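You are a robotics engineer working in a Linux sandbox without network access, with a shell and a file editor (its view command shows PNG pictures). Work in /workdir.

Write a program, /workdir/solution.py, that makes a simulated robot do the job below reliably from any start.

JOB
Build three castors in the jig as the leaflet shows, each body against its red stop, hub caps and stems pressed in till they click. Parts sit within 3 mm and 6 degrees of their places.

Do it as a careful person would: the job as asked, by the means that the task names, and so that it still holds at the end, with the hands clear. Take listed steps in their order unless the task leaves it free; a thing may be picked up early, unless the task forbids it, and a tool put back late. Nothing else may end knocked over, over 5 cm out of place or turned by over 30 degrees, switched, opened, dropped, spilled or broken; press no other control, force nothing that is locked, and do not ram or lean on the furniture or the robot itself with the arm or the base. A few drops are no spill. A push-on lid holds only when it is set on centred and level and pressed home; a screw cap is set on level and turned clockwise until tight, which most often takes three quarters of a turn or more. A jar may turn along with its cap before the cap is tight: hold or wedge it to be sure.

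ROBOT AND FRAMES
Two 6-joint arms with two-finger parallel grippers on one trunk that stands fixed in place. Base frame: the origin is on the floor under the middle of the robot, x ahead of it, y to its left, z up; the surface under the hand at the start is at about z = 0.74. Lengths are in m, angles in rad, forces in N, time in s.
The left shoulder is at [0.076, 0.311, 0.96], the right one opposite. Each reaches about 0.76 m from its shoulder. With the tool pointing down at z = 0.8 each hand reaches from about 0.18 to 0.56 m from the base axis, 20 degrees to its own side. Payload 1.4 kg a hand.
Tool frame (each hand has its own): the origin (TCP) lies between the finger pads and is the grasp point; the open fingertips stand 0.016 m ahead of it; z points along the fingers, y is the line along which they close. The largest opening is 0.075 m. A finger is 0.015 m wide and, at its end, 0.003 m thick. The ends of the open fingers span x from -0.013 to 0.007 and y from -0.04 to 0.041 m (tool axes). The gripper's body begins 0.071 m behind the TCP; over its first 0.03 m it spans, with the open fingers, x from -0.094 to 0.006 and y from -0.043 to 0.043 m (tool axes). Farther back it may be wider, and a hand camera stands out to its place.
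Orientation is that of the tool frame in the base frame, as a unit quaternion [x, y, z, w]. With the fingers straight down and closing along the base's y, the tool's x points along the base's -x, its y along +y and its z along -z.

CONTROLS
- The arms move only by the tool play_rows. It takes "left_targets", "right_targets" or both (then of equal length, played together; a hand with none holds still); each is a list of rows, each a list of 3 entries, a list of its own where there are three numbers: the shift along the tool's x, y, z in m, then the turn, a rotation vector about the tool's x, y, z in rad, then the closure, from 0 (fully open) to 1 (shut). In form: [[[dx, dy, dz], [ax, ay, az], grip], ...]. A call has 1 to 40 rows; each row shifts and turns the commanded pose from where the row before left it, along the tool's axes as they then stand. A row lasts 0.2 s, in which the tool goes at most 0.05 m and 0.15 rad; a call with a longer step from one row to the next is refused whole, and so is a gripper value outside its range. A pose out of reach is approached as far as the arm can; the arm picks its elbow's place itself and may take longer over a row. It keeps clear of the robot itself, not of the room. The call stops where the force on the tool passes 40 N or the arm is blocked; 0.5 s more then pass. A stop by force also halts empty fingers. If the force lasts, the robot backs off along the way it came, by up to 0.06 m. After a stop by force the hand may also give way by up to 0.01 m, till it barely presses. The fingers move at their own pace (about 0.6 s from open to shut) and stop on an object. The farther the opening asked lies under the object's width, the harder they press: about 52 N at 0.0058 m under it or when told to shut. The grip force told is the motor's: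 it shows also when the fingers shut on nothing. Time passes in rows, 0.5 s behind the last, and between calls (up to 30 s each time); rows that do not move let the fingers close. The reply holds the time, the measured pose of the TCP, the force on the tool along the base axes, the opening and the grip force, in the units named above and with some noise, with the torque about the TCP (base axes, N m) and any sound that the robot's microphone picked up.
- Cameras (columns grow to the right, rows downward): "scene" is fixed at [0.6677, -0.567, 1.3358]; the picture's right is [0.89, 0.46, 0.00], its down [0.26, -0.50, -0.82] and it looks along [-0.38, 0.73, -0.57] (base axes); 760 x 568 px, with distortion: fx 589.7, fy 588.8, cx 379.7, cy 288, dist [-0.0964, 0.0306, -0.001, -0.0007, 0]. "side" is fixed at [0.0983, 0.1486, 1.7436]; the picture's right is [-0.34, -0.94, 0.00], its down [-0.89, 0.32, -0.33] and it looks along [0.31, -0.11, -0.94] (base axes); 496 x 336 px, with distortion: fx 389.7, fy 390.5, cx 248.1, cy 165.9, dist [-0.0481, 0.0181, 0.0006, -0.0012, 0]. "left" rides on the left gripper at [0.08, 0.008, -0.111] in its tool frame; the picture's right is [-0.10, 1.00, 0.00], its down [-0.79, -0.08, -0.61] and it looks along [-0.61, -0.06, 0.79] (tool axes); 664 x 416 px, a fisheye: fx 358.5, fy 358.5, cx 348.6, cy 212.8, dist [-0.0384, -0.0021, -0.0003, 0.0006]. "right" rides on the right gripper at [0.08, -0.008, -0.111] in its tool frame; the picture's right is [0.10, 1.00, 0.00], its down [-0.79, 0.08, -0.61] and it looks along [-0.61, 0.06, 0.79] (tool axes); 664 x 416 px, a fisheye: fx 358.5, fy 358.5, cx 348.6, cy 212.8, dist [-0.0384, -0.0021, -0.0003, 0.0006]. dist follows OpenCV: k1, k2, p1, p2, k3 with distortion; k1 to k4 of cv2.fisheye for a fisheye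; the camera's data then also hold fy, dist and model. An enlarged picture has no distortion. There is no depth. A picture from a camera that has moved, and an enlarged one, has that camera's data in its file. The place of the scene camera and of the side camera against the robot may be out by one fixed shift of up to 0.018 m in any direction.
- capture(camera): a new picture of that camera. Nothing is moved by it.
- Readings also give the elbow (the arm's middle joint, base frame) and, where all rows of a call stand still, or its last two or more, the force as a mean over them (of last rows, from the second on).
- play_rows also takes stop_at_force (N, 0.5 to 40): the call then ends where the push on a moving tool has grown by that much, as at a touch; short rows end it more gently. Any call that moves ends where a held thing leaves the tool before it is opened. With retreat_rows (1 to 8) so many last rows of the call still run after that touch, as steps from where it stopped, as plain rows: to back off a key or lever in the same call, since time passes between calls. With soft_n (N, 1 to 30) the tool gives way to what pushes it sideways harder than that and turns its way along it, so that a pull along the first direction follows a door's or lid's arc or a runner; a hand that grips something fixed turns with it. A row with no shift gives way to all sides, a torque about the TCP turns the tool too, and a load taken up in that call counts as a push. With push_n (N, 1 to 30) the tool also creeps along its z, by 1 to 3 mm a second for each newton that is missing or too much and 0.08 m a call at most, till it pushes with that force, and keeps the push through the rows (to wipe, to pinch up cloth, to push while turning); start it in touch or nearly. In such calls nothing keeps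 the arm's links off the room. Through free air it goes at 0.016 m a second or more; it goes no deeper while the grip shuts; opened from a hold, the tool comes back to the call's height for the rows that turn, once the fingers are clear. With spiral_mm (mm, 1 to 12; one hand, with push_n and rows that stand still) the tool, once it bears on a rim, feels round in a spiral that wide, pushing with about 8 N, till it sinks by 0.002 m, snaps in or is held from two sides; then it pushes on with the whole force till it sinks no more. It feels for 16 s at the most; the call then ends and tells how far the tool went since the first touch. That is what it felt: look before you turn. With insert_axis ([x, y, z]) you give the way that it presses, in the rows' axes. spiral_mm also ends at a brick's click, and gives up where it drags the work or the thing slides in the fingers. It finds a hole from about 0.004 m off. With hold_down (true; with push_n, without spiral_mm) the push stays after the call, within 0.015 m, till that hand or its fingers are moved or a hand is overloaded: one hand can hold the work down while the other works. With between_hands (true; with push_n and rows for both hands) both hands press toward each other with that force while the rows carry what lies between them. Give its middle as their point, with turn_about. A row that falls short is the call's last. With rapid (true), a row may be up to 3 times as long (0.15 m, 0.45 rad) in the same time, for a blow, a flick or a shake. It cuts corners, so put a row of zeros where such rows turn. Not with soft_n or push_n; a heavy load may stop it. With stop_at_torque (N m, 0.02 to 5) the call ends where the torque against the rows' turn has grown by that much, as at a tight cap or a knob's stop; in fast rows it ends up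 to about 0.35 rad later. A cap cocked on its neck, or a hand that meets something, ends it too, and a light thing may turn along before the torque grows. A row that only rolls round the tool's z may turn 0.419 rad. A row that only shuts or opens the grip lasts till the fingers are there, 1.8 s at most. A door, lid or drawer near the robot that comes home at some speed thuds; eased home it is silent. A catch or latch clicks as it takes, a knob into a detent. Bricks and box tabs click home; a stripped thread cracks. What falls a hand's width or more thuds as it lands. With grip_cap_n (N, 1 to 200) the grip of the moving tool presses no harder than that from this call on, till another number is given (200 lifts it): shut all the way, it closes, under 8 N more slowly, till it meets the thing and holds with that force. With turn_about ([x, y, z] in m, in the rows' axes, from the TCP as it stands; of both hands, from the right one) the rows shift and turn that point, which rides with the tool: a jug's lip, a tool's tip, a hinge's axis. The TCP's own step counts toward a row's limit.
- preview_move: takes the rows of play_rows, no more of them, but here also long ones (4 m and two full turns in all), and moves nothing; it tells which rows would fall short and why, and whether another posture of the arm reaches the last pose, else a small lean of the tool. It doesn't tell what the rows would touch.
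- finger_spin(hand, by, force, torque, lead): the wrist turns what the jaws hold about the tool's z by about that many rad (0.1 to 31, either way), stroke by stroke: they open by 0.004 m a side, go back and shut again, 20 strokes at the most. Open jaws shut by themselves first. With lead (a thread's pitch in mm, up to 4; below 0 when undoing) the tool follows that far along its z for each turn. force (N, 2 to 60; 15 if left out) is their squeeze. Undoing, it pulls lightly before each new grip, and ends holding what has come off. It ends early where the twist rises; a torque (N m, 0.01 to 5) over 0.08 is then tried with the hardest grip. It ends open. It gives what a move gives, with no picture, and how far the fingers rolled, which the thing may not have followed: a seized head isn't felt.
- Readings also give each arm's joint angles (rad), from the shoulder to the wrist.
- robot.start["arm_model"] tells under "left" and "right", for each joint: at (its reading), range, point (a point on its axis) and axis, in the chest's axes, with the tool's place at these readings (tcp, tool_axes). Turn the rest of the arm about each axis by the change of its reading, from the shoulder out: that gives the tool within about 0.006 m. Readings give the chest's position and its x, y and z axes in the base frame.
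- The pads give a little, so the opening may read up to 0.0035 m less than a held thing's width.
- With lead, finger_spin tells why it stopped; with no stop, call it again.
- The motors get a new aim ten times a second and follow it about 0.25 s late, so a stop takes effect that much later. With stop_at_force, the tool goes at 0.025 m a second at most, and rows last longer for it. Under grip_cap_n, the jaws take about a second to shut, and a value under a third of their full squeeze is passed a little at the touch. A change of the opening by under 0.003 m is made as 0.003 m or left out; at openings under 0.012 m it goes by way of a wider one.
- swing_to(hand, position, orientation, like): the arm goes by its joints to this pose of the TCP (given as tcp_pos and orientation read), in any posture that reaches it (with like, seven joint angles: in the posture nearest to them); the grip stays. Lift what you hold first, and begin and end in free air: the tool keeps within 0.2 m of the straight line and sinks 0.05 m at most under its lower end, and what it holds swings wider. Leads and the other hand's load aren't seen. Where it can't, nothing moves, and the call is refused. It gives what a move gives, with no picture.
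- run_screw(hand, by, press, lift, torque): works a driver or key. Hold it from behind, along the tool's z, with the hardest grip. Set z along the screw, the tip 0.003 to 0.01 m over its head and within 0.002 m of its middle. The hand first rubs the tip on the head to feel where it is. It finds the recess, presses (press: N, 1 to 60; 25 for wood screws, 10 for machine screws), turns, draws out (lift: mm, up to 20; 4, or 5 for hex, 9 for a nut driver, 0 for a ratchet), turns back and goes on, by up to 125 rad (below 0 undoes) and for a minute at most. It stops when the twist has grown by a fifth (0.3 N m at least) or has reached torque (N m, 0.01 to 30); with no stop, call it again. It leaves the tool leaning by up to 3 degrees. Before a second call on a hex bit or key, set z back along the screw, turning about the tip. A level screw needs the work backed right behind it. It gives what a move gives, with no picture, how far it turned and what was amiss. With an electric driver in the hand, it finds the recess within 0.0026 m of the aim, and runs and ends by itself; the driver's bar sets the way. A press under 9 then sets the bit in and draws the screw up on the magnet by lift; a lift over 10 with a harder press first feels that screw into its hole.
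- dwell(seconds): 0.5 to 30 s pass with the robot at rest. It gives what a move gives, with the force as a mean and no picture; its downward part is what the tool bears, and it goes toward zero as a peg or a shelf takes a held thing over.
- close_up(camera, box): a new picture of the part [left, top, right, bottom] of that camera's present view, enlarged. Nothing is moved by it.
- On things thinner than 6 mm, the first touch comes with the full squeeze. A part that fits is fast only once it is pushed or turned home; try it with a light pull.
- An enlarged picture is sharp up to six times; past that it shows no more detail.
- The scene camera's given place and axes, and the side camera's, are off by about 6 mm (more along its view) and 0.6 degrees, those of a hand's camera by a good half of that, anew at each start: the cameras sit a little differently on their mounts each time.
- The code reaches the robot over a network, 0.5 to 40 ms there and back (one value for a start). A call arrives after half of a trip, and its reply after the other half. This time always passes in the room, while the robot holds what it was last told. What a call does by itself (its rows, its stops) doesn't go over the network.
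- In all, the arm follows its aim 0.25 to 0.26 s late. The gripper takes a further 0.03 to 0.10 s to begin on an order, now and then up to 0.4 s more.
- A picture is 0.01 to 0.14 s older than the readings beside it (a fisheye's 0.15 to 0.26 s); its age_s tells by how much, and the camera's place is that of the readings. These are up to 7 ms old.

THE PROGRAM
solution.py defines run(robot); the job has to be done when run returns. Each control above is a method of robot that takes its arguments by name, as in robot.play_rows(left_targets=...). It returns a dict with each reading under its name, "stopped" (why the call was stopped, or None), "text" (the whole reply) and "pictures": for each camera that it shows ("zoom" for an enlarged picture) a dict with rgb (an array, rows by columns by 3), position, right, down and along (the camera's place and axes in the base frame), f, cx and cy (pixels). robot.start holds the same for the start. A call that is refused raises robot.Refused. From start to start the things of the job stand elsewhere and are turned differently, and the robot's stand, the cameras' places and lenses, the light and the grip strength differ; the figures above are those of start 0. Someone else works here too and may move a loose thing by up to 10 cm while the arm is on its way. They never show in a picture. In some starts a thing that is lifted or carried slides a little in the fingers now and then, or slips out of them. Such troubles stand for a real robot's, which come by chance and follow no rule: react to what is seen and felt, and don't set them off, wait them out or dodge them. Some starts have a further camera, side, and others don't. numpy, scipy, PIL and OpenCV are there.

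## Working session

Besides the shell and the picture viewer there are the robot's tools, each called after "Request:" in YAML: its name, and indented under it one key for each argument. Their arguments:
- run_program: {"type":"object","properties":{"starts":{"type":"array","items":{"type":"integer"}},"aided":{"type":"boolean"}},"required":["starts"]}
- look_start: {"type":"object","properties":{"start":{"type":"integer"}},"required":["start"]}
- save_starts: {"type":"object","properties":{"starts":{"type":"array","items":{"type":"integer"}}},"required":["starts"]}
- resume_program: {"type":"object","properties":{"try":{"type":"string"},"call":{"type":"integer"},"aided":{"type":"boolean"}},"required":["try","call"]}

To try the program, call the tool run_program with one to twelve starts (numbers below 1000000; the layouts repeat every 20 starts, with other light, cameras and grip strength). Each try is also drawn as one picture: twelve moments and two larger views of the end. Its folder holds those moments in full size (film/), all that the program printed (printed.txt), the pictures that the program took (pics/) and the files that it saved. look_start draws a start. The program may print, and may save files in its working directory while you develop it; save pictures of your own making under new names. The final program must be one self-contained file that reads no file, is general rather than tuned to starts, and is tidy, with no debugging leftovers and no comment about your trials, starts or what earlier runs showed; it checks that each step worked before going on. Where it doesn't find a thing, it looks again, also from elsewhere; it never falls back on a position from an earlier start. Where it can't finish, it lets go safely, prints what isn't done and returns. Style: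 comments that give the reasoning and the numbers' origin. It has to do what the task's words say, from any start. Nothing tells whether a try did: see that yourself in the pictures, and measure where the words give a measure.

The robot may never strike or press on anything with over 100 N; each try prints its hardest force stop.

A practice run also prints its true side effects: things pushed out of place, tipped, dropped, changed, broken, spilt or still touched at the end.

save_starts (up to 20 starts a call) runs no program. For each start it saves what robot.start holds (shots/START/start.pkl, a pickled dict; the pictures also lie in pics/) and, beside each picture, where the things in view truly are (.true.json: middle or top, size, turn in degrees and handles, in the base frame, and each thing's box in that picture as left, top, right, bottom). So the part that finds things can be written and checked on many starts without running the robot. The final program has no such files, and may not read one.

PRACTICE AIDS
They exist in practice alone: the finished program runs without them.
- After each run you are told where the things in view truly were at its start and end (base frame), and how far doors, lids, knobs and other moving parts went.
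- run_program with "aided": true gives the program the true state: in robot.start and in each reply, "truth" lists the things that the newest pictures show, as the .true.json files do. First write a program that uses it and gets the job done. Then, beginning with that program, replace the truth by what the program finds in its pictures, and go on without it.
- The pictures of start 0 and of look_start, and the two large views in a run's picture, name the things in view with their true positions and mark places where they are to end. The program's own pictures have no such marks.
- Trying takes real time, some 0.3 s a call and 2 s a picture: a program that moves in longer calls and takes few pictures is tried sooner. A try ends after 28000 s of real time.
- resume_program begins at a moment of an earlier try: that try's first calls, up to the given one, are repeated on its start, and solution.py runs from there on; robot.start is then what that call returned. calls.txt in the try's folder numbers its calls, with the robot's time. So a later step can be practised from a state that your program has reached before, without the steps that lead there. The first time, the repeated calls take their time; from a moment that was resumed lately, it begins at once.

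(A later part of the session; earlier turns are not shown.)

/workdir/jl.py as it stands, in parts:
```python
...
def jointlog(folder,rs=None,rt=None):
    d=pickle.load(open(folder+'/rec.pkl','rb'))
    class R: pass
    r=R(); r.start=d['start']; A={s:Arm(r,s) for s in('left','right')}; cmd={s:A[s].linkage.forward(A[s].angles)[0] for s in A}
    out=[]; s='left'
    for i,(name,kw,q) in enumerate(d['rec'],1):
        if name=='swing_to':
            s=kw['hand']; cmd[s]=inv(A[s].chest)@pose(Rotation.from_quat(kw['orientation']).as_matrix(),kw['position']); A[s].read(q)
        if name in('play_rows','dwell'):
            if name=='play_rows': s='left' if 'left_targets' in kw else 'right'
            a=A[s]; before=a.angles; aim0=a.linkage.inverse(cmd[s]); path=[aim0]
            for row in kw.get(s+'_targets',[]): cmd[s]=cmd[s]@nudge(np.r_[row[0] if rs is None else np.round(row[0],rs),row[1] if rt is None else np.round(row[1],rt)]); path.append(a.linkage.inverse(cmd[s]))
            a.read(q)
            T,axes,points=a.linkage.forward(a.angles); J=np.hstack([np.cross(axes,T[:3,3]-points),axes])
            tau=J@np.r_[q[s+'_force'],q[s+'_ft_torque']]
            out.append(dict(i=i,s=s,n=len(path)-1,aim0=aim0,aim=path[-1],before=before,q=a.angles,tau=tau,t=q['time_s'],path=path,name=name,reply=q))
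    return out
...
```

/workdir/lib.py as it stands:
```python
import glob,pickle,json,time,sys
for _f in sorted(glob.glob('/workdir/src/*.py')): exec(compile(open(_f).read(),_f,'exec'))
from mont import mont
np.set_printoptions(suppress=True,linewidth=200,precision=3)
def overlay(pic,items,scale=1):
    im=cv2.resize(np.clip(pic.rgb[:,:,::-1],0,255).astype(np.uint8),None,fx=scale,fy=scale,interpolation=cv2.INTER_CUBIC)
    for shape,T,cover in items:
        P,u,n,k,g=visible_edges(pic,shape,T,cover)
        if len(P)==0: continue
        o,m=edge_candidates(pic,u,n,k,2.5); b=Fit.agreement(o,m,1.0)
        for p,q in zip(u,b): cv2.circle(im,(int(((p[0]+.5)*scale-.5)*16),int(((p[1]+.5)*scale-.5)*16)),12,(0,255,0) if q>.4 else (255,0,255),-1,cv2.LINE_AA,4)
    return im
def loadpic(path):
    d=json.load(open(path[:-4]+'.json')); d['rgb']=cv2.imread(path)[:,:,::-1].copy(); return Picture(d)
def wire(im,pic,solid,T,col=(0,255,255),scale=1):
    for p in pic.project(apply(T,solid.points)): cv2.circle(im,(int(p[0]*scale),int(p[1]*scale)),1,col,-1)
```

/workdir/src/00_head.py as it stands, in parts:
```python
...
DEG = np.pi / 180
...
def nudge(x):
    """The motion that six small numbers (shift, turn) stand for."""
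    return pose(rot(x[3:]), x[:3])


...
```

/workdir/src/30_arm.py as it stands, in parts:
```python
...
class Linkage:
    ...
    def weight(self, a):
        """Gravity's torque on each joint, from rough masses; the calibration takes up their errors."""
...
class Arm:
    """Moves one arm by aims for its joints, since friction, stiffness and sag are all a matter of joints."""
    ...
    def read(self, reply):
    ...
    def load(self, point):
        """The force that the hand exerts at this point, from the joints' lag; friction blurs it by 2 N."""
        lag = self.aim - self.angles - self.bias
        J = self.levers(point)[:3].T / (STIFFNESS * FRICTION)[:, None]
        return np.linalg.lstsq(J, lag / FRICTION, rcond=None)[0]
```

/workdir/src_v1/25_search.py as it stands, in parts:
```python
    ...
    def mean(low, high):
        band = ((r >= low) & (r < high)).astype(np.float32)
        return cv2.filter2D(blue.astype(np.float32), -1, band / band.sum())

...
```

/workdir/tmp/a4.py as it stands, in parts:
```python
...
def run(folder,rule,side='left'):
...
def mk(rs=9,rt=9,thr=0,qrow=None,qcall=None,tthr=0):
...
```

```bash
cd /workdir && cat > tmp/a5.py <<'E'
exec(open('/workdir/tmp/a4.py').read().split("if __name__")[0])
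def mk2(f,g=lambda s:s,parts=1):
    def rule(C,rows):
        for s,t,_ in rows:
            for k in range(parts): C=C@nudge(np.r_[g(np.array(s)),f(np.array(t))])
        return C
    return rule
z=lambda th:(lambda t:np.where(np.abs(t)<th,0,t))
half=lambda t:np.array([round(x/2,4) for x in t])
rules=dict(plain=mk(),z15=mk2(z(1.5e-4)),z25=mk2(z(2.5e-4)),z15both=mk2(z(1.5e-4),z(1.5e-4)),half=mk2(half,half,2),halfr=mk2(half,lambda s:s/2,2),
  deg2=mk2(lambda t:np.round(t/DEG,2)*DEG),exact2=mk2(lambda t:t/2,lambda t:t/2,2),
  quat4=mk2(lambda t:Rotation.from_quat(Rotation.from_rotvec(t).as_quat().round(4)).as_rotvec()),
  euler=mk2(lambda t:Rotation.from_euler('xyz',t).as_rotvec()))
for name,rule in rules.items():
    L=run('runs/028_start22',rule)[57:]
    print(name,L.std(0),L[-12:].mean(0))
L=run('runs/028_start22',mk())[57:]
for j in (0,4,5): print(' '.join('%.0f'%x for x in L[:,j]))
E
python3 tmp/a5.py
```

```text
plain [ 9.406  7.801 16.79  15.919 19.368  8.308] [ 28.945  29.554 -42.088  42.128 -60.888  23.827]
z15 [21.625  6.288 12.838 11.881 47.359 17.342] [  66.806   21.372  -26.88    24.741 -146.569   50.439]
z25 [30.944  6.337 10.933 10.648 70.023 18.327] [  95.133   18.858  -17.289   12.732 -215.792   53.274]
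z15both [13.096  5.183 12.229  6.047 39.662 40.929] [  -7.606    8.209    2.715    6.415 -120.518  120.17 ]
half [10.05  45.556 39.43  35.372 40.388 37.363] [   8.245 -116.87   -24.724   96.668 -127.903  112.626]
halfr [22.211 29.224 40.6   38.546 47.903 18.91 ] [  71.205  -63.908  101.697  -80.738 -153.568   55.099]
deg2 [2.011 3.048 8.373 4.894 1.729 3.043] [  1.337  11.584 -11.31    5.608  -0.775  -2.214]
exact2 [ 9.422 11.549 13.163 11.773 19.37   8.326] [ 29.297 -10.638  11.931  28.287 -61.008  23.495]
quat4 [22.79  17.66  25.055 33.408 50.253 16.102] [  71.663  -29.28    57.634  -76.497 -158.398   47.685]
euler [ 9.072  7.82  16.821 15.934 18.775  7.358] [ 27.675  29.659 -42.225  42.197 -58.607  20.076]
-2 2 -1 4 -1 -1 0 0 -1 -1 -2 -2 1 1 -0 2 2 2 0 1 -3 -3 2 2 -1 -1 -0 2 -2 -0 -2 2 -2 -3 0 2 3 4 5 3 5 5 7 7 7 11 12 8 11 11 10 13 13 12 13 13 12 13 12 8 10 11 11 15 11 13 10 15 10 12 11 14 8 8 12 12 14 12 12 9 10 16 15 16 8 10 12 15 13 17 14 17 11 13 17 15 15 19 19 17 19 21 18 23 25 23 25 29 27 31 29 25 30 26 28 32 28 31 28 28 31
0 -3 -1 -4 -0 -1 -1 -4 -1 -1 1 1 -1 -5 -2 -3 -2 -3 0 -1 4 0 -3 -3 0 1 2 -0 3 2 3 0 2 3 3 -0 -0 -2 0 -4 -7 -9 -10 -12 -14 -18 -21 -21 -25 -24 -24 -25 -24 -23 -24 -26 -26 -25 -25 -23 -22 -24 -24 -26 -21 -25 -23 -26 -23 -24 -24 -23 -21 -20 -23 -24 -25 -24 -23 -22 -23 -28 -28 -27 -23 -23 -24 -29 -28 -31 -29 -29 -24 -27 -31 -31 -28 -33 -34 -37 -37 -42 -41 -46 -49 -49 -53 -57 -59 -61 -61 -59 -61 -58 -61 -63 -62 -63 -61 -60 -61
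1 -2 0 -8 2 0 1 -1 3 -0 4 2 -1 2 3 0 -2 -3 4 2 6 2 -0 -2 7 5 5 -0 8 5 9 2 9 11 11 10 9 5 12 11 7 8 13 11 14 8 9 12 13 11 16 12 12 12 11 7 6 7 8 13 12 10 7 6 11 7 11 5 13 8 9 10 15 17 13 12 9 13 8 16 15 14 10 11 22 23 21 13 20 13 19 17 21 18 19 23 24 16 24 24 26 22 25 25 23 25 24 19 21 19 20 26 24 25 26 19 26 25 27 26 22
```

```bash
cd /workdir && python3 - <<'E'
import re
s=open('jl.py').read()
s=s.replace("row[1] if rt is None else np.round(row[1],rt)","np.round(np.array(row[1])/DEG,2)*DEG")
open('jl.py','w').write(s)
E
cat > tmp/a6.py <<'E'
exec(open('/workdir/jl.py').read().split("if __name__")[0])
np.set_printoptions(precision=1,formatter={'float':lambda x:'%5.1f'%x})
for run,hi in (('022_start25',999),('022_start29',190),('025_start22',650),('025_start29',60),('021_start34',999),('021_start36',999)):
    try: J=[o for o in jointlog('runs/'+run) if o['i']<hi and o['s']=='left' and o['n']>=6 and all(p is not None for p in o['path'])]
    except Exception as e: print(run,e); continue
    d=pickle.load(open('runs/%s/rec.pkl'%run,'rb'))
    class R: pass
    r=R(); r.start=d['start']; L=Arm(r,'left').linkage
    print(run,len(J))
    for j in range(6):
        row=[]
        for fine in (1,0):
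          for sg in (1,-1):
            X=[];W=[]
            for o in J:
                P=np.array(o['path'])[:,j]; k=len(P)-2; moved_=0
                while k>0 and (P[k]-P[k-1])*sg>-3e-4: moved_+=(P[k]-P[k-1])*sg; k-=1
                isfine=np.abs(np.diff(o['path'],axis=0))[-6:].max()<0.025
                lag=(o['aim']-o['q'])
                if moved_>(0.03 if j==1 else 0.02) and isfine==fine and np.abs(lag).max()<0.03: X.append(lag[j]*1e3); W.append(L.weight(o['q'])[j])
            row.append('%5.1f±%.1f(%3d)'%(np.median(X),1.48*np.median(np.abs(X-np.median(X))),len(X))+(' sl %5.1f'%np.polyfit(W,X,1)[0] if j in(1,2,3) else '') if len(X)>4 else ' '*(14+9*(j in(1,2,3))))
        print('  ',j,'fine',*row[:2],'| fast',*row[2:])
E
python3 tmp/a6.py
```

```text
022_start25 285
   0 fine                               | fast   3.2±1.2( 27)  -3.6±1.5( 28)
   1 fine  10.1±4.3( 89) sl   0.9 -14.3±3.7( 49) sl  -1.4 | fast   9.7±3.0( 93) sl   0.8 -14.1±4.2( 24) sl  -1.3
   2 fine   5.2±4.1( 67) sl  -0.1  -9.5±4.2( 64) sl   3.7 | fast   5.8±3.1( 58) sl   1.7  -7.8±4.6( 45) sl   1.6
   3 fine   5.3±4.6( 45) sl  -4.2  -8.3±5.2( 95) sl  -1.2 | fast   5.4±4.9( 32) sl  -3.1  -6.3±4.3( 71) sl  -5.0
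   4 fine   5.2±3.1(  5)  -2.4±4.1( 10) | fast   4.5±1.5( 25)  -3.8±2.5( 25)
   5 fine                 -4.1±3.6( 11) | fast   5.3±2.2( 25)  -5.0±2.6( 26)
022_start29 71
   0 fine                               | fast   3.7±0.5(  8)  -3.7±1.5( 12)
   1 fine  11.4±3.3( 24) sl   1.0 -12.7±4.7( 10) sl  -0.2 | fast   9.3±3.3( 22) sl   0.6 -13.8±8.4(  7) sl  -1.6
   2 fine   3.4±2.9( 22) sl   1.2  -9.5±3.9(  9) sl  -0.7 | fast   3.9±3.9( 15) sl  -3.1  -4.1±5.4( 11) sl   0.6
   3 fine   5.9±3.0( 10) sl   8.9  -6.8±5.0( 31) sl  -6.0 | fast  -0.9±4.0( 11) sl   1.2  -6.0±5.9( 18) sl  -1.0
   4 fine                               | fast   2.6±2.7( 11)  -4.5±2.2(  8)
   5 fine                               | fast   4.5±3.0( 12)  -3.6±3.4( 10)
025_start22 256
   0 fine                 -3.7±0.8(  5) | fast   2.8±1.9( 42)  -3.2±1.7( 43)
   1 fine  10.2±2.6( 55) sl   1.0 -14.9±2.8( 31) sl  -1.2 | fast   9.6±3.4(113) sl   0.2 -11.8±3.9( 42) sl  -0.4
   2 fine   5.0±4.1( 42) sl  -0.6  -7.6±5.2( 33) sl  -2.3 | fast   4.7±4.0(110) sl   0.8  -4.7±10.9( 37) sl   9.0
   3 fine   4.1±3.9( 30) sl  -0.5  -4.7±5.0( 64) sl   0.3 | fast   2.3±4.1( 41) sl  -7.2  -3.0±4.6(113) sl  -3.9
   4 fine                 -3.1±3.4(  5) | fast   5.4±2.6( 43)  -5.1±3.0( 40)
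   5 fine   7.2±5.1(  6)                | fast   4.5±3.7( 50)  -5.3±2.4( 39)
025_start29 18
   0 fine                               | fast   4.2±2.6(  8)  -4.6±1.0(  7)
   1 fine                                                 | fast   8.7±3.8(  9) sl   0.9 -11.4±4.6(  6) sl  -1.3
   2 fine                                                 | fast   5.5±2.2(  8) sl   3.0  -5.5±5.1(  7) sl   3.1
   3 fine                                                 | fast  -0.7±6.3(  6) sl -11.8  -3.9±3.8(  9) sl  -0.7
   4 fine                               | fast   4.7±1.4(  7)               
   5 fine                               | fast   4.5±2.9(  9)  -4.8±3.7(  6)
021_start34 6
   0 fine                               | fast                              
   1 fine                                                 | fast                                                
   2 fine                                                 | fast                                                
   3 fine                                                 | fast                                                
   4 fine                               | fast                              
   5 fine                               | fast                              
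021_start36 6
   0 fine                               | fast                              
   1 fine                                                 | fast                                                
   2 fine                                                 | fast                                                
   3 fine                                                 | fast                                                
   4 fine                               | fast                              
   5 fine                               | fast                              
```

```bash
cd /workdir && ls && wc -l src/* && cat build.sh && cat src/00_head* src/10_shapes*
```

```text
__pycache__
all.sh
ba.py
body.py
body2.py
body3.py
build.sh
c1.py
c2.py
c3.py
dev
e.py
ed.py
f1.py
f2.py
f3.py
f4.py
f5.py
f6.py
f7.py
f8.py
g1.py
g2.py
g3.py
geo.py
jl.py
k1.py
lg.sh
lib.py
mont.py
ov.py
p1.py
p2.py
p3.py
p4.py
p5.py
p6.py
p7.py
pics
plan.py
plan2.py
replay.py
runs
shots
solution.py
src
src_v1
start0
t1.py
tmp
tr.py
v1.py
v2.py
world.py
   103 src/00_head.py
   259 src/10_shapes.py
   183 src/20_vision.py
    49 src/25_search.py
   328 src/30_arm.py
   236 src/40_bench.py
   101 src/45_finding.py
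   438 src/50_handling.py
   125 src/55_lookout.py
   304 src/60_job.py
  2126 total
#!/bin/sh
# build.sh [experiment]  |  build.sh final
if [ "$1" = final ]; then cat src/*.py | grep -v '# DEV$' > solution.py
else cat src/*.py dev/hooks.py dev/$1.py > solution.py; fi
python3 -m py_compile solution.py
"""Builds three castors in the jig, in the order of the leaflet."""
import itertools
from collections import Counter, namedtuple

import cv2
import numpy as np
from scipy.spatial import ConvexHull
from scipy.spatial.transform import Rotation

MM = 0.001
DEG = np.pi / 180
EX, EY, EZ = np.eye(3)


# ---------------------------------------------------------------- rigid motions

def pose(R=np.eye(3), p=(0, 0, 0)):
    T = np.eye(4)
    T[:3, :3], T[:3, 3] = R, p
    return T


def shift(x, y, z):
    return pose(p=(x, y, z))


def moved(T, d):
    """T carried along by d, which is given in the frame that T is given in."""
    return pose(T[:3, :3], T[:3, 3] + d)


def inv(T):
    return pose(T[:3, :3].T, -T[:3, :3].T @ T[:3, 3])


def skew(v):
    return np.array([[0, -v[2], v[1]], [v[2], 0, -v[0]], [-v[1], v[0], 0]])


def rot(v):
    return cv2.Rodrigues(np.array(v, float))[0]


def rotvec(R):
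    return Rotation.from_matrix(R).as_rotvec()


def nudge(x):
    """The motion that six small numbers (shift, turn) stand for."""
    return pose(rot(x[3:]), x[:3])


def gap(A, B):
    """The six numbers with B = A @ nudge(...)."""
    D = inv(A) @ B
    return np.r_[D[:3, 3], rotvec(D[:3, :3])]


def adjoint(T):
    """Carries a nudge from T's own frame into the frame that T is given in."""
    R = T[:3, :3]
    return np.block([[R, skew(T[:3, 3]) @ R], [np.zeros((3, 3)), R]])


def apply(T, P):
    return np.asarray(P, float) @ T[:3, :3].T + T[:3, 3]


def unit(v):
    return v / (np.linalg.norm(v, axis=-1, keepdims=True) + 1e-12)


def norm(v):
    return float(np.linalg.norm(v))


def wrap(a):
    return (a + np.pi) % (2 * np.pi) - np.pi


def heading(v):
    return float(np.arctan2(v[1], v[0]))


def nearest_rotation(M):
    U, _, V = np.linalg.svd(M)
    return U @ V


def swing(a, b):
    """The shortest turn that takes direction a to direction b."""
    c = np.cross(a, b)
    return rot(unit(c) * np.arctan2(norm(c), np.dot(a, b)))


def flat(x, y, z, yaw=0.0):
    return pose(rot(EZ * yaw), (x, y, z))


def spread(shift_sd, turn_sd):
    """Root of a pose's covariance, from standard deviations along and about its axes."""
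    return np.diag(np.r_[np.broadcast_to(shift_sd, 3), np.broadcast_to(turn_sd, 3)])


# ---------------------------------------------------------------- shapes
# All sizes were measured in enlarged pictures of the hand's camera, scaled by the 50 mm wheel.

# What an edge is known by: weights on the step of log R, G, B from outside to inside, and the step
# that counts in full. Ratios of colours hardly change with shadow, exposure or colour cast.
ANY, BLUE, RED, DARK, GREY, BRASS, LIGHT = range(7)
EDGE_WEIGHTS = np.array([[0, 0, 0], [-1, 0, 1], [1, -1, 0], [-1 / 3] * 3, [-1, 0, 1], [1, 0, -1], [1 / 3] * 3])
EDGE_STEP = np.array([0.20, 0.35, 0.40, 0.30, 0.25, 0.35, 0.25])


class Solid:
    """A convex piece. It hides what is behind it, and the hands keep clear of it."""

    def __init__(self, corners, pitch=4 * MM):
        hull = ConvexHull(corners)
        self.planes = np.unique(np.round(hull.equations, 6), axis=0)
        self.corners = hull.points[hull.vertices]
        self.middle = (self.corners.min(0) + self.corners.max(0)) / 2
        self.radius = np.linalg.norm(self.corners - self.middle, axis=1).max()
        points = [self.corners]
        for i, others in enumerate(hull.neighbors):
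            for k, j in enumerate(others):
                if j > i and hull.equations[i, :3] @ hull.equations[j, :3] < 0.999:
                    a, b = hull.points[np.delete(hull.simplices[i], k)]
                    points.append(np.linspace(a, b, int(norm(b - a) / pitch) + 2)[1:-1])
        self.points = np.vstack(points)

    def distance(self, P):
        return (P @ self.planes[:, :3].T + self.planes[:, 3]).max(-1)

    def blocks(self, eye, P, margin):
        a = self.planes[:, :3] @ eye + self.planes[:, 3] - margin
        b = P @ self.planes[:, :3].T + self.planes[:, 3] - margin
        t = a / np.where(np.abs(a - b) < 1e-12, 1e-12, a - b)
        enter = np.where((a > 0) & (b <= 0), t, 0).max(1)
        leave = np.where((a <= 0) & (b > 0), t, 1).min(1)
        return (enter < leave) & ~((a > 0) & (b > 0)).any(1)


def drum(r, z0, z1, x=0.0, y=0.0):
    a = np.arange(16) * np.pi / 8
    return Solid(MM * np.array([(x + r * np.cos(t), y + r * np.sin(t), z) for t in a for z in (z0, z1)]))


def block(x0, x1, y0, y1, z0, z1, pitch=4 * MM):
    return Solid(MM * np.array(list(itertools.product((x0, x1), (y0, y1), (z0, z1))), float), pitch)


class Shape:
    """A thing as the cameras see it: sampled edges, each between two faces, and its solids.

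    An edge is an outline where just one of its faces is turned to the eye and a crease where both
    are. Each use is given as (kind of edge, coarsest picture that shows it in mm a pixel) or None.
    """

    def __init__(self, name, solids):
        self.name, self.solids = name, solids
        self.samples, self.limbs = np.zeros((0, 17)), []

    def add(self, P, along, face_a, face_b, outline, crease, group):
        uses = np.r_[outline or (0, 0), crease or (0, 0), group]
        columns = [np.broadcast_to(v, (len(P), 3)) for v in (P * MM, along, face_a, face_b)]
        self.samples = np.vstack([self.samples, np.hstack(columns + [np.tile(uses, (len(P), 1))])])

    def line(self, a, b, face_a, face_b, outline=None, crease=None, n=10, group=0):
        a, b = np.array(a, float), np.array(b, float)
        self.add(np.linspace(a, b, n + 2)[1:-1], unit(b - a), face_a, face_b, outline, crease, group)

    def circle(self, r, z, face_a, face_b, outline=None, crease=None, n=48, at=(0, 0), arc=(0, 360),
               frame=np.eye(4), group=0):
        """Faces are given as the (radial, axial) parts of their normals."""
        a = np.radians(arc[0] + (np.arange(n) + 0.5) / n * (arc[1] - arc[0]))
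        out = np.c_[np.cos(a), np.sin(a), 0 * a]
        R = frame[:3, :3]
        faces = [unit(out * f[0] + EZ * f[1]) @ R.T for f in (face_a, face_b)]
        self.add(apply(frame, out * r + [*at, z]), np.cross(EZ, out) @ R.T, *faces, outline, crease, group)

    def limb(self, r, z0, z1, kind, n=10, group=0):
        """The two sides of a cylinder about z, which wander with the eye."""
        self.limbs.append((r * MM, np.linspace(z0, z1, n) * MM, kind, group))

    def edges(self, eye, mm_per_pixel):
        """Points, tangents, outward directions, kinds and groups of the edges that face the eye."""
        S = self.samples
        P, along, A, B = S[:, :3], S[:, 3:6], S[:, 6:9], S[:, 9:12]
        view = unit(eye - P)
        fa, fb = (A * view).sum(1), (B * view).sum(1)
        outline = (fa * fb <= 0) & (S[:, 13] >= mm_per_pixel)
        # A crease beside a face seen edge-on runs into the next edge, so it needs some width.
        crease = (np.minimum(fa, fb) > 0.12) & (S[:, 15] >= mm_per_pixel)
        keep = outline | crease
        rows = [np.c_[P, along, np.where(outline[:, None], A + B, A - B),
                      np.where(outline, S[:, 12], S[:, 14]), S[:, 16]][keep]]
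        for r, z, kind, group in self.limbs:
            if np.hypot(*eye[:2]) > 1.5 * r:
                for side in (-1, 1):
                    a = heading(eye) + side * np.arccos(r / np.hypot(*eye[:2]))
                    out = np.array([np.cos(a), np.sin(a), 0])
                    rows.append(np.c_[out * r + np.outer(z, EZ), np.tile(np.r_[EZ, out, kind, group], (len(z), 1))])
        E = np.vstack(rows)
        for solid in self.solids:
            E = E[~solid.blocks(eye, E[:, :3], -0.7 * MM)]
        return E[:, :3], E[:, 3:6], E[:, 6:9], E[:, 9].astype(int), E[:, 10].astype(int)


UP, DOWN, OUT, IN, UP_OUT, DOWN_OUT, UP_IN = (0, 1), (0, -1), (1, 0), (-1, 0), (1, 1), (1, -1), (-1, 1)
ALWAYS = 9.0
PITCH = 90 * MM            # between nests, along the jig's y
PLATE = 10.2 * MM          # the jig's frame lies on the board, under the middle nest
BOARD = 8.5 * MM           # the board's top over the table's
NEST_FLOOR = PLATE + 2.8 * MM
AXLE_LENGTH, WHEEL_HEIGHT, BODY_HEIGHT, CAP_HEIGHT, STEM_LENGTH = 63 * MM, 17 * MM, 18 * MM, 12 * MM, 46 * MM
STEM_PIN = 20 * MM         # the plain end, up to the collar, goes into the body
COLLAR = 23.6 * MM         # from the stem's outer end to its collar, which stands 2.5 mm proud of the shank
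STOP_BACK = 14.5 * MM
SOCKET = np.array([-40, -23, 9]) * MM


def jig_shape():
    top = PLATE / MM
    solids = [block(-50, 50, -144, 135, 0, top, 10 * MM)]
    for y in (-90, 0, 90):
        solids.append(block(2.5, 14.5, y - 39, y - 27, top, top + 35.5))
    s = Shape('jig', solids)
    # The nests' rings as full drums, and as walls in short pieces for looking at what stands inside.
    s.rings = [drum(30, top, top + 9.2, y=y) for y in (-90, 0, 90)]
    s.walls = [Solid(MM * np.array([(r * np.cos(t), y + r * np.sin(t), z) for r in (26, 30) for z in (top, top + 9.2)
                                    for t in (a, a + np.pi / 6)])) for a in np.arange(12) * np.pi / 6 for y in (-90, 0, 90)]
    for k, y in enumerate((-90, 0, 90)):
        ring = dict(at=(0, y), group=k)
        s.circle(29.94, top, OUT, DOWN, (BLUE, ALWAYS), **ring)
        s.circle(29.94, top + 9.2, UP, OUT, (BLUE, ALWAYS), (ANY, 0.25), **ring)
        s.circle(25.55, top + 8.3, UP_IN, IN, None, (ANY, 0.25), **ring)
        s.circle(10.57, top + 0.65, IN, DOWN, (BLUE, ALWAYS), n=24, **ring)
        # The stop's edges are rounded, which draws its outline in by 0.3 mm.
        corners = [(2.7, y - 38.9), (14.15, y - 38.9), (14.15, y - 27.1), (2.7, y - 27.1)]
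        normals = [-EY, EX, EY, -EX]
        for i, (a, b) in enumerate(zip(corners, corners[1:] + corners[:1])):
            s.line((*a, top + 35.3), (*b, top + 35.3), EZ, normals[i], (RED, ALWAYS), n=6, group=k)
            s.line((*a, top + 11), (*a, top + 35), normals[i], normals[i - 1], (RED, ALWAYS), n=10, group=k)
    return s


def wheel_shape():
    s = Shape('wheel', [drum(25, 1.8, 15.2), drum(23.2, 0, 17)])
    s.circle(21.15, 17, UP, IN, (LIGHT, ALWAYS), (LIGHT, ALWAYS), n=72)
    s.circle(23.2, 17, UP, UP_OUT, (ANY, ALWAYS), None)
    s.circle(25, 15.2, UP_OUT, OUT, (ANY, ALWAYS), (ANY, 0.3))
    s.circle(25, 1.8, OUT, DOWN_OUT, (ANY, ALWAYS))
    s.circle(23.2, 0, DOWN_OUT, DOWN, (ANY, 0.3))
    s.circle(9, 17.1, UP, OUT, (ANY, 0.3), None, n=24)
    s.circle(4.35, 15.9, UP_IN, IN, (LIGHT, 0.3), (LIGHT, 0.3), n=20)
    s.limb(25, 3, 14, ANY, 6)
    return s


def body_shape():
    """Origin in the bore on the underside; the socket looks along -x."""
    a, b = np.array([-26.1, -12.2]), np.array([2.0, -22.3])
    arc = [heading(p) % (2 * np.pi) + side * np.arccos(20 / norm(p)) for p, side in ((b, 1), (a, -1))]
    arc[0] -= 2 * np.pi
    tb, ta = [20 * np.array([np.cos(t), np.sin(t)]) for t in arc]
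    rim = [20 * np.array([np.cos(t), np.sin(t)]) for t in np.linspace(*arc, 11)] + [a, b]
    s = Shape('body', [Solid(MM * np.array([(*p, z) for p in rim for z in (0, 18)])), block(-40, 2, -34, -12, 0, 18)])
    s.circle(19.75, 18, UP, OUT, (DARK, ALWAYS), (ANY, 0.3), n=48, arc=np.degrees(arc))
    s.circle(19.92, 0.4, OUT, DOWN, (DARK, ALWAYS), n=48, arc=np.degrees(arc))
    chain = [ta, a, (-40, -12.2), (-40, -34), (2, -34), b, tb]
    normals = [unit(np.array([q[1] - p[1], p[0] - q[0], 0])) for p, q in zip(chain, chain[1:])]
    for p, q, face in zip(chain, chain[1:], normals):
        n = int(norm(np.subtract(q, p)) / 1.8)
        s.line((*p, 18) - 0.12 * face, (*q, 18) - 0.12 * face, EZ, face, (DARK, ALWAYS), (ANY, 0.3), n)
        s.line((*p, 0.25), (*q, 0.25), face, -EZ, (DARK, ALWAYS), None, n)
    for i in (2, 3, 4):
        corner = np.array(chain[i]) - 0.3 * (normals[i] + normals[i - 1])[:2]
        s.line((*corner, 0), (*corner, 18), normals[i], normals[i - 1], (DARK, ALWAYS), n=8)
    s.circle(4.66, 18, UP, IN, (LIGHT, 0.7), (LIGHT, 0.3), n=24)
    s.circle(5.2, -0.3, UP, IN, (ANY, 0.3), (ANY, 0.3), n=72, frame=pose(rot(-EY * np.pi / 2), SOCKET / MM), group=1)
    return s


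def axle_shape():
    """Origin under the head, z towards the tip."""
    s = Shape('axle', [drum(10, 0, 2.5), drum(4, 0, 63)])
    s.circle(9.93, 0.25, OUT, DOWN, (ANY, ALWAYS), (ANY, 0.3), n=32, group=1)
    s.circle(9.93, 2.25, UP, OUT, (ANY, ALWAYS), (ANY, 0.3), n=32, group=1)
    s.circle(4, 61.4, UP_OUT, OUT, (ANY, ALWAYS), (ANY, 0.3), n=16, group=2)
    s.circle(2.5, 63, UP, UP_OUT, (ANY, ALWAYS), (ANY, 0.3), n=16, group=2)
    s.limb(4, 5, 60, ANY, 24)
    return s


def cap_shape():
    s = Shape('cap', [drum(11, 0, 8.5), drum(9.5, 8, 11)])
    s.circle(10.95, 0.3, OUT, DOWN, (RED, ALWAYS))
    s.circle(10.97, 8.1, (1, 0.4), OUT, (RED, ALWAYS), None)
    s.circle(9.5, 11, UP, (1, 0.4), (RED, ALWAYS), (ANY, 0.15))
    s.limb(10.92, 1, 7.5, RED, 6)
    return s


def stem_shape():
    """Origin at the end with the brass ring, z towards the plain end."""
    s = Shape('stem', [drum(5.5, 0.5, 24), drum(8, 23.6, 26), drum(5, 26, 45.5)])
    s.circle(4.5, 0, DOWN_OUT, DOWN, (ANY, ALWAYS), (ANY, 0.3), n=20)
    s.circle(5.52, 1, OUT, DOWN_OUT, (ANY, ALWAYS), (ANY, 0.3), n=20)
    s.circle(5.55, 5.05, (1, -0.01), (1, 0.01), None, (BRASS, ALWAYS), n=24, group=1)
    s.circle(5.55, 8.1, (1, 0.01), (1, -0.01), None, (BRASS, ALWAYS), n=24, group=1)
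    s.circle(8, 23.6, OUT, DOWN, (ANY, ALWAYS), (ANY, 0.3), n=32)
    s.circle(8, 25.7, UP, OUT, (ANY, ALWAYS), (ANY, 0.3), n=32)
    s.circle(4.95, 44.6, UP_OUT, OUT, (ANY, ALWAYS), None, n=20, group=2)
    s.circle(3.5, 46, UP, UP_OUT, (ANY, ALWAYS), None, n=20, group=2)
    s.limb(5.53, 2, 22, ANY, 12)
    s.limb(5.02, 28, 44, ANY, 10, group=2)
    return s


JIG, WHEEL, BODY, AXLE, CAP, STEM = jig_shape(), wheel_shape(), body_shape(), axle_shape(), cap_shape(), stem_shape()


# A finger's cross-sections in the tool frame: z, x of its back, y of its pad and of its outside (mm).
FINGER = [(16, -6, 0, 2.0), (-13, -32.5, 0.4, 7.5), (-41, -60, 1.8, 18.5), (-71, -94, 2.5, 25)]
FINGER_FRONT = 6
FINGER_TIP = 16 * MM
WIDEST = 75 * MM


def finger_solids(side):
    rings = [[(x, side * y, z) for x in (FINGER_FRONT, back) for y in (pad, outside)] for z, back, pad, outside in FINGER]
    return [Solid(MM * np.array(a + b, float), pitch) for a, b, pitch in zip(rings, rings[1:], (2 * MM, 4 * MM, 6 * MM))]


FINGERS = {side: finger_solids(side) for side in (-1, 1)}
# The slide, the wrist, the camera's boom and the camera (either hand's).
PALM = [block(-96, 8, -43, 43, -93, -71, 8 * MM), block(-125, -13, -33, 33, -250, -93, 15 * MM),
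        block(-15, 80, -14, 14, -130, -116, 8 * MM), block(70, 110, -22, 22, -142, -103, 8 * MM)]


def hand_solids(opening):
    """(solid, pose in the tool frame) for the whole hand."""
    return ([(s, shift(0, side * opening / 2, 0)) for side in (-1, 1) for s in FINGERS[side]]
            + [(s, np.eye(4)) for s in PALM])


def open_fingers_shape():
    """The outline of the wide open fingers, by which the camera's true place on the hand is found."""
    s = Shape('fingers', [])
    outline = [((5.7, 2.3, 14), (5.7, 6.9, -12), (1, 0, 0), (-0.5, 1, 0.2), 16),
               ((5.7, 8.3, -16), (5.7, 17.4, -38), (1, 0, 0), (-0.5, 1, 0.4), 12),
               ((5, 0.45, 15.8), (-5, 0.25, 15.8), (0, -1, 0), (0, 0, 1), 10),
               ((-7, 0, 14.5), (-28, 0.7, -8), (0, -1, 0), (-1, 0, 1), 20)]
    for side in (-1, 1):
        at, flip = EY * side * WIDEST / 2 / MM, np.array([1, side, 1])
        for a, b, face_a, face_b, n in outline:
            s.line(at + flip * a, at + flip * b, flip * face_a, flip * face_b, (DARK, ALWAYS), n=n, group=side)
    return s


OPEN_FINGERS = open_fingers_shape()
```

```bash
cd /workdir && cat src/20_vision* src/25_search*
```

```text
# ---------------------------------------------------------------- pictures

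class Picture:
    def __init__(self, data):
        self.rgb = np.asarray(data['rgb'], np.float32)
        self.height, self.width = self.rgb.shape[:2]
        self.read_pose = pose(nearest_rotation(np.column_stack([data[k] for k in ('right', 'down', 'along')])),
                              data['position'])
        self.f = np.array([data['f'], data.get('fy', data['f'])])
        self.centre = np.array([data['cx'], data['cy']])
        self.model, self.k = data.get('model'), data.get('dist')

    def project(self, P):
        """Pixels of points given in the camera's frame (right, down, along)."""
        x, y, z, k = P[..., 0], P[..., 1], P[..., 2], self.k
        if self.model == 'fisheye':
            r = np.hypot(x, y) + 1e-12
            t = np.minimum(np.arctan2(r, z), 1.6)
            s = t * (1 + t**2 * (k[0] + t**2 * (k[1] + t**2 * (k[2] + t**2 * k[3])))) / r
            x, y = x * s, y * s
        else:
            x, y = x / np.maximum(z, MM), y / np.maximum(z, MM)
            if self.model == 'radial':
                r2 = x * x + y * y
                s = 1 + r2 * (k[0] + r2 * (k[1] + r2 * k[4]))
                x, y = (x * s + 2 * k[2] * x * y + k[3] * (r2 + 2 * x * x),
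                        y * s + k[2] * (r2 + 2 * y * y) + 2 * k[3] * x * y)
        return np.stack([x, y], -1) * self.f + self.centre

    def rays(self, pixels):
        m = (np.asarray(pixels, float) - self.centre) / self.f
        guess = m.copy()
        for _ in range(10):
            if self.model == 'fisheye':
                t = np.linalg.norm(guess, axis=-1, keepdims=True)
                ray = np.concatenate([unit(guess) * np.sin(t), np.cos(t)], -1)
            else:
                ray = np.concatenate([guess, np.ones_like(guess[..., :1])], -1)
            guess += m - (self.project(ray) - self.centre) / self.f
        return unit(ray)

    def shows(self, P, border=4):
        u = self.project(P)
        inside = ((u >= border) & (u < [self.width - border, self.height - border])).all(-1)
        # The fisheye's image circle ends about 61 degrees off its axis.
        return inside & (unit(P)[..., 2] > np.cos(60 * DEG))

    def sample(self, pixels):
        grid = np.ascontiguousarray(pixels, np.float32)
        return cv2.remap(self.rgb, grid, None, cv2.INTER_LINEAR, borderMode=cv2.BORDER_REPLICATE)


def hidden(P, cover, margin=0.7 * MM):
    """Which points (camera frame) lie behind any of the (solid, pose in the camera frame) pairs."""
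    out = np.zeros(len(P), bool)
    rays, depth = unit(P), np.linalg.norm(P, axis=1)
    for solid, T in cover:
        c, reach = apply(T, solid.middle), solid.radius + margin
        along = rays @ c
        near = ~out & (c @ c - along**2 < reach**2) & (along - reach < depth) & (along + reach > 0)
        if near.any():
            back = inv(T)
            out[near] = solid.blocks(back[:3, 3], apply(back, P[near]), margin)
    return out


def visible_edges(picture, shape, T, cover, border=4):
    """The shape's edges in this picture: points, pixels, outward normals in the picture, kinds, groups."""
    eye = inv(T)[:3, 3]
    P, along, out, kind, group = shape.edges(eye, norm(eye) / picture.f[0] / MM)
    C = apply(T, P)
    keep = picture.shows(C, border)
    keep[keep] = ~hidden(C[keep], cover)
    P, C, along, out = P[keep], C[keep], along[keep] @ T[:3, :3].T, out[keep] @ T[:3, :3].T
    u = picture.project(C)
    tangent = unit(picture.project(C + 0.1 * MM * along) - u)
    normal = tangent[:, ::-1] * [-1, 1]
    normal *= np.where(((picture.project(C + 0.1 * MM * out) - u) * normal).sum(1) < 0, -1, 1)[:, None]
    return P, u, normal, kind[keep], group[keep]


def edge_candidates(picture, u, normal, kind, reach):
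    """For each sample the few best colour steps along its normal: their offsets and merits (0 to 1)."""
    s = np.arange(-np.ceil(reach) - 3, np.ceil(reach) + 3.1, 0.5)
    line = u[:, None] + s[:, None] * normal[:, None]
    tangent = (normal[:, ::-1] * [-1, 1])[:, None]
    colour = sum(picture.sample(line + k * tangent) for k in (-1.2, 0, 1.2)) / 3
    colour = cv2.GaussianBlur(colour, (9, 1), 1.2)
    # The place is taken from the plain slope, since that of the logarithm leans to the dark side.
    slope = np.linalg.norm(np.gradient(colour, axis=1), axis=2)
    log = np.log(colour + 10)
    step = np.roll(log, 4, 1) - np.roll(log, -4, 1)
    merit = np.where((kind == ANY)[:, None], np.abs(step).max(2), np.einsum('nkc,nc->nk', step, EDGE_WEIGHTS[kind]))
    before, after = np.roll(slope, 1, 1), np.roll(slope, -1, 1)
    peak = (slope >= before) & (slope > after) & (np.abs(s) <= reach)
    merit = np.where(peak, np.maximum(merit / EDGE_STEP[kind][:, None] - 0.2, 0), 0)
    offset = s + 0.25 * (before - after) / np.minimum(before - 2 * slope + after, -1e-6)
    best = np.argsort(-merit, axis=1)[:, :5]
    return np.take_along_axis(offset, best, 1), np.tanh(1.5 * np.take_along_axis(merit, best, 1))


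class Fit:
    """A shape's pose in the camera's frame, fitted to the edges in pictures taken from one place.

    T is the pose, cov its covariance (own frame), count the number of edge samples that should
    show and share the part of them that is borne out by the pictures.
    """

    def __init__(self, pictures, shape, guess, root, cover=()):
        self.pictures, self.shape, self.guess, self.root, self.cover = pictures, shape, guess, root, cover
        self.T, self.cov, self.count, self.share = guess, root @ root.T, 0, 0.0
        self.borne, self.groups = np.zeros(0), np.zeros(0, int)
        z = np.zeros(root.shape[1])
        doubt = np.eye(len(z))
        for stage in range(5):
            found = self.search(z, doubt, 2.5)
            if found is None:
                return
            J, offset, merit, blur = found
            starts = [(z, max(blur / 4, 1.0))]
            if blur > 2.5:
                # The pose is unsure by more than the edges lie apart: set out from the best of many tries.
                tries = np.random.default_rng(stage).normal(size=(300, len(z))) @ doubt.T * 1.2
                width = max(blur / 3, 1.5)
                few = slice(None, None, max(1, len(J) // 150))
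                agreed = self.agreement(offset[few] - (tries @ J[few].T)[..., None], merit[few], width).sum(1)
                starts += [(z + tries[i], width) for i in np.argsort(-agreed)[:5]]
            results = [self.settle(J, offset + (J @ z)[:, None], merit, z0, width, max(0.6, blur / 8))
                       for z0, width in starts]
            _, new, information = max(results, key=lambda r: r[0])
            step = np.abs(J @ (new - z)).max()
            z, doubt = new, doubt * min(0.4, 1.0 / blur if step < 4 else 0.4)
            if blur < 2.5 and step < 0.7:
                break
        found = self.search(z, doubt * 0, 2.5)
        if found is not None:
            self.T, self.cov = guess @ nudge(root @ z), root @ np.linalg.inv(information) @ root.T
            # The same without the guess, for what the pictures tell by themselves.
            self.own_cov = root @ np.linalg.inv(information - 0.999 * np.eye(len(z))) @ root.T
            self.borne = self.agreement(found[1], found[2], 1.0)
            self.count, self.share = len(self.borne), float(self.borne.mean())

    def __bool__(self):
        """Whether the thing is there: where it is not, grain and shadows bear out a third of its edges at most."""
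        return self.count >= 20 and self.share > 0.42

    @staticmethod
    def agreement(residual, merit, width):
        return (merit * np.exp(-0.5 * (residual / width)**2)).max(-1)

    def search(self, z, doubt, least):
        T = self.guess @ nudge(self.root @ z)
        parts, groups, blur = [], [], 0.0
        for picture in self.pictures:
            P, u, normal, kind, group = visible_edges(picture, self.shape, T, self.cover)
            if len(P) < 4:
                continue
            J = np.column_stack([((picture.project(apply(T @ nudge(e), P)) - u) * normal).sum(1)
                                 for e in np.eye(6) * 1e-5]) / 1e-5 @ self.root
            sd = np.percentile(np.linalg.norm(J @ doubt, axis=1), 80)
            parts.append((J, *edge_candidates(picture, u, normal, kind, min(least + 2.5 * sd, 45))))
            groups.append(group)
            blur = max(blur, min(sd, 18))
        if sum(map(len, groups)) < 12:
            return None
        self.groups = np.concatenate(groups)
        return (*[np.vstack(p) for p in zip(*parts)], blur)

    def settle(self, J, offset, merit, z, width, final):
        """Least squares in which each sample leans to its nearest good candidate, ever more narrowly."""
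        # Neighbouring samples err alike, so all of them together count as 60 free ones at most.
        worth = min(1.0, 60 / len(J))
        for w in np.r_[np.geomspace(max(width, final), final, 6), final, final]:
            residual = offset - (J @ z)[:, None]
            lean = merit * np.exp(-0.5 * (residual / (1.5 * w))**2)
            lean /= lean.sum(1, keepdims=True) + 0.15
            scale = worth / min(w, 1.5)**2
            information = scale * (J.T * lean.sum(1)) @ J + np.eye(len(z))
            z = z + np.linalg.solve(information, scale * J.T @ (lean * residual).sum(1) - z)
        score = worth * self.agreement(offset - (J @ z)[:, None], merit, 1.5 * final).sum() - 0.25 * z @ z
        return score, z, information


# ---------------------------------------------------------------- searching

TABLE_Z = 0.74    # in the base frame, as the task gives it; only the first search leans on it


def ground_grid(x0, x1, y0, y1, step, z):
    x, y = np.meshgrid(np.arange(x0, x1, step), np.arange(y0, y1, step))
    return np.stack([x, y, np.full_like(x, z)], -1)


def peaks(score, count, apart):
    """Index pairs of the highest spots of a map, at least so many cells apart."""
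    score, out = score.copy(), []
    for _ in range(count):
        i, j = np.unravel_index(np.argmax(score), score.shape)
        out.append((i, j))
        score[max(i - apart, 0):i + apart + 1, max(j - apart, 0):j + apart + 1] = -np.inf
    return out


def find_jig(picture, camera, cover=()):
    """The best Fit of the jig anywhere in a picture whose camera is roughly at this base frame pose."""
    step = 3 * MM
    grid = ground_grid(0.1, 0.9, -0.55, 0.65, step, TABLE_Z + BOARD + PLATE + 6 * MM)
    P = apply(inv(camera), grid)
    colour = np.log(picture.sample(picture.project(P)) + 10)
    blue = np.clip(colour[..., 2] - colour[..., 0], 0, 1) * picture.shows(P)
    r = np.hypot(*np.mgrid[-14:15, -14:15]) * step / MM

    def mean(low, high):
        band = ((r >= low) & (r < high)).astype(np.float32)
        return cv2.filter2D(blue.astype(np.float32), -1, band / band.sum())

    # A nest is a blue ring, round a bare middle, on a bare plate; a blue floor has neither.
    ring = cv2.dilate(np.clip(mean(13, 28) - 0.75 * mean(33, 42) - 0.25 * mean(0, 8), 0, None), np.ones((3, 3)))
    yaws = np.arange(-90, 90, 4) * DEG
    rows = []
    for yaw in yaws:
        d = np.array([-np.sin(yaw), np.cos(yaw)]) * PITCH / step
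        rows.append(sum(np.sqrt(cv2.warpAffine(ring, np.c_[np.eye(2), k * d], ring.shape[::-1])) for k in (-1, 0, 1)))
    rows = np.array(rows)
    fits = []
    for i, j in peaks(rows.max(0), 3, 12):
        for about in (0, np.pi):
            guess = inv(camera) @ flat(*grid[i, j, :2], TABLE_Z + BOARD, yaws[rows[:, i, j].argmax()] + about)
            depth = np.r_[unit(inv(guess)[:3, 3]) * 15 * MM, 0, 0, 0]
            fits.append(Fit([picture], JIG, guess, np.c_[spread(3 * MM, 2.5 * DEG), depth], cover))
    return max(fits, key=lambda f: f.share**2 * f.count)
```

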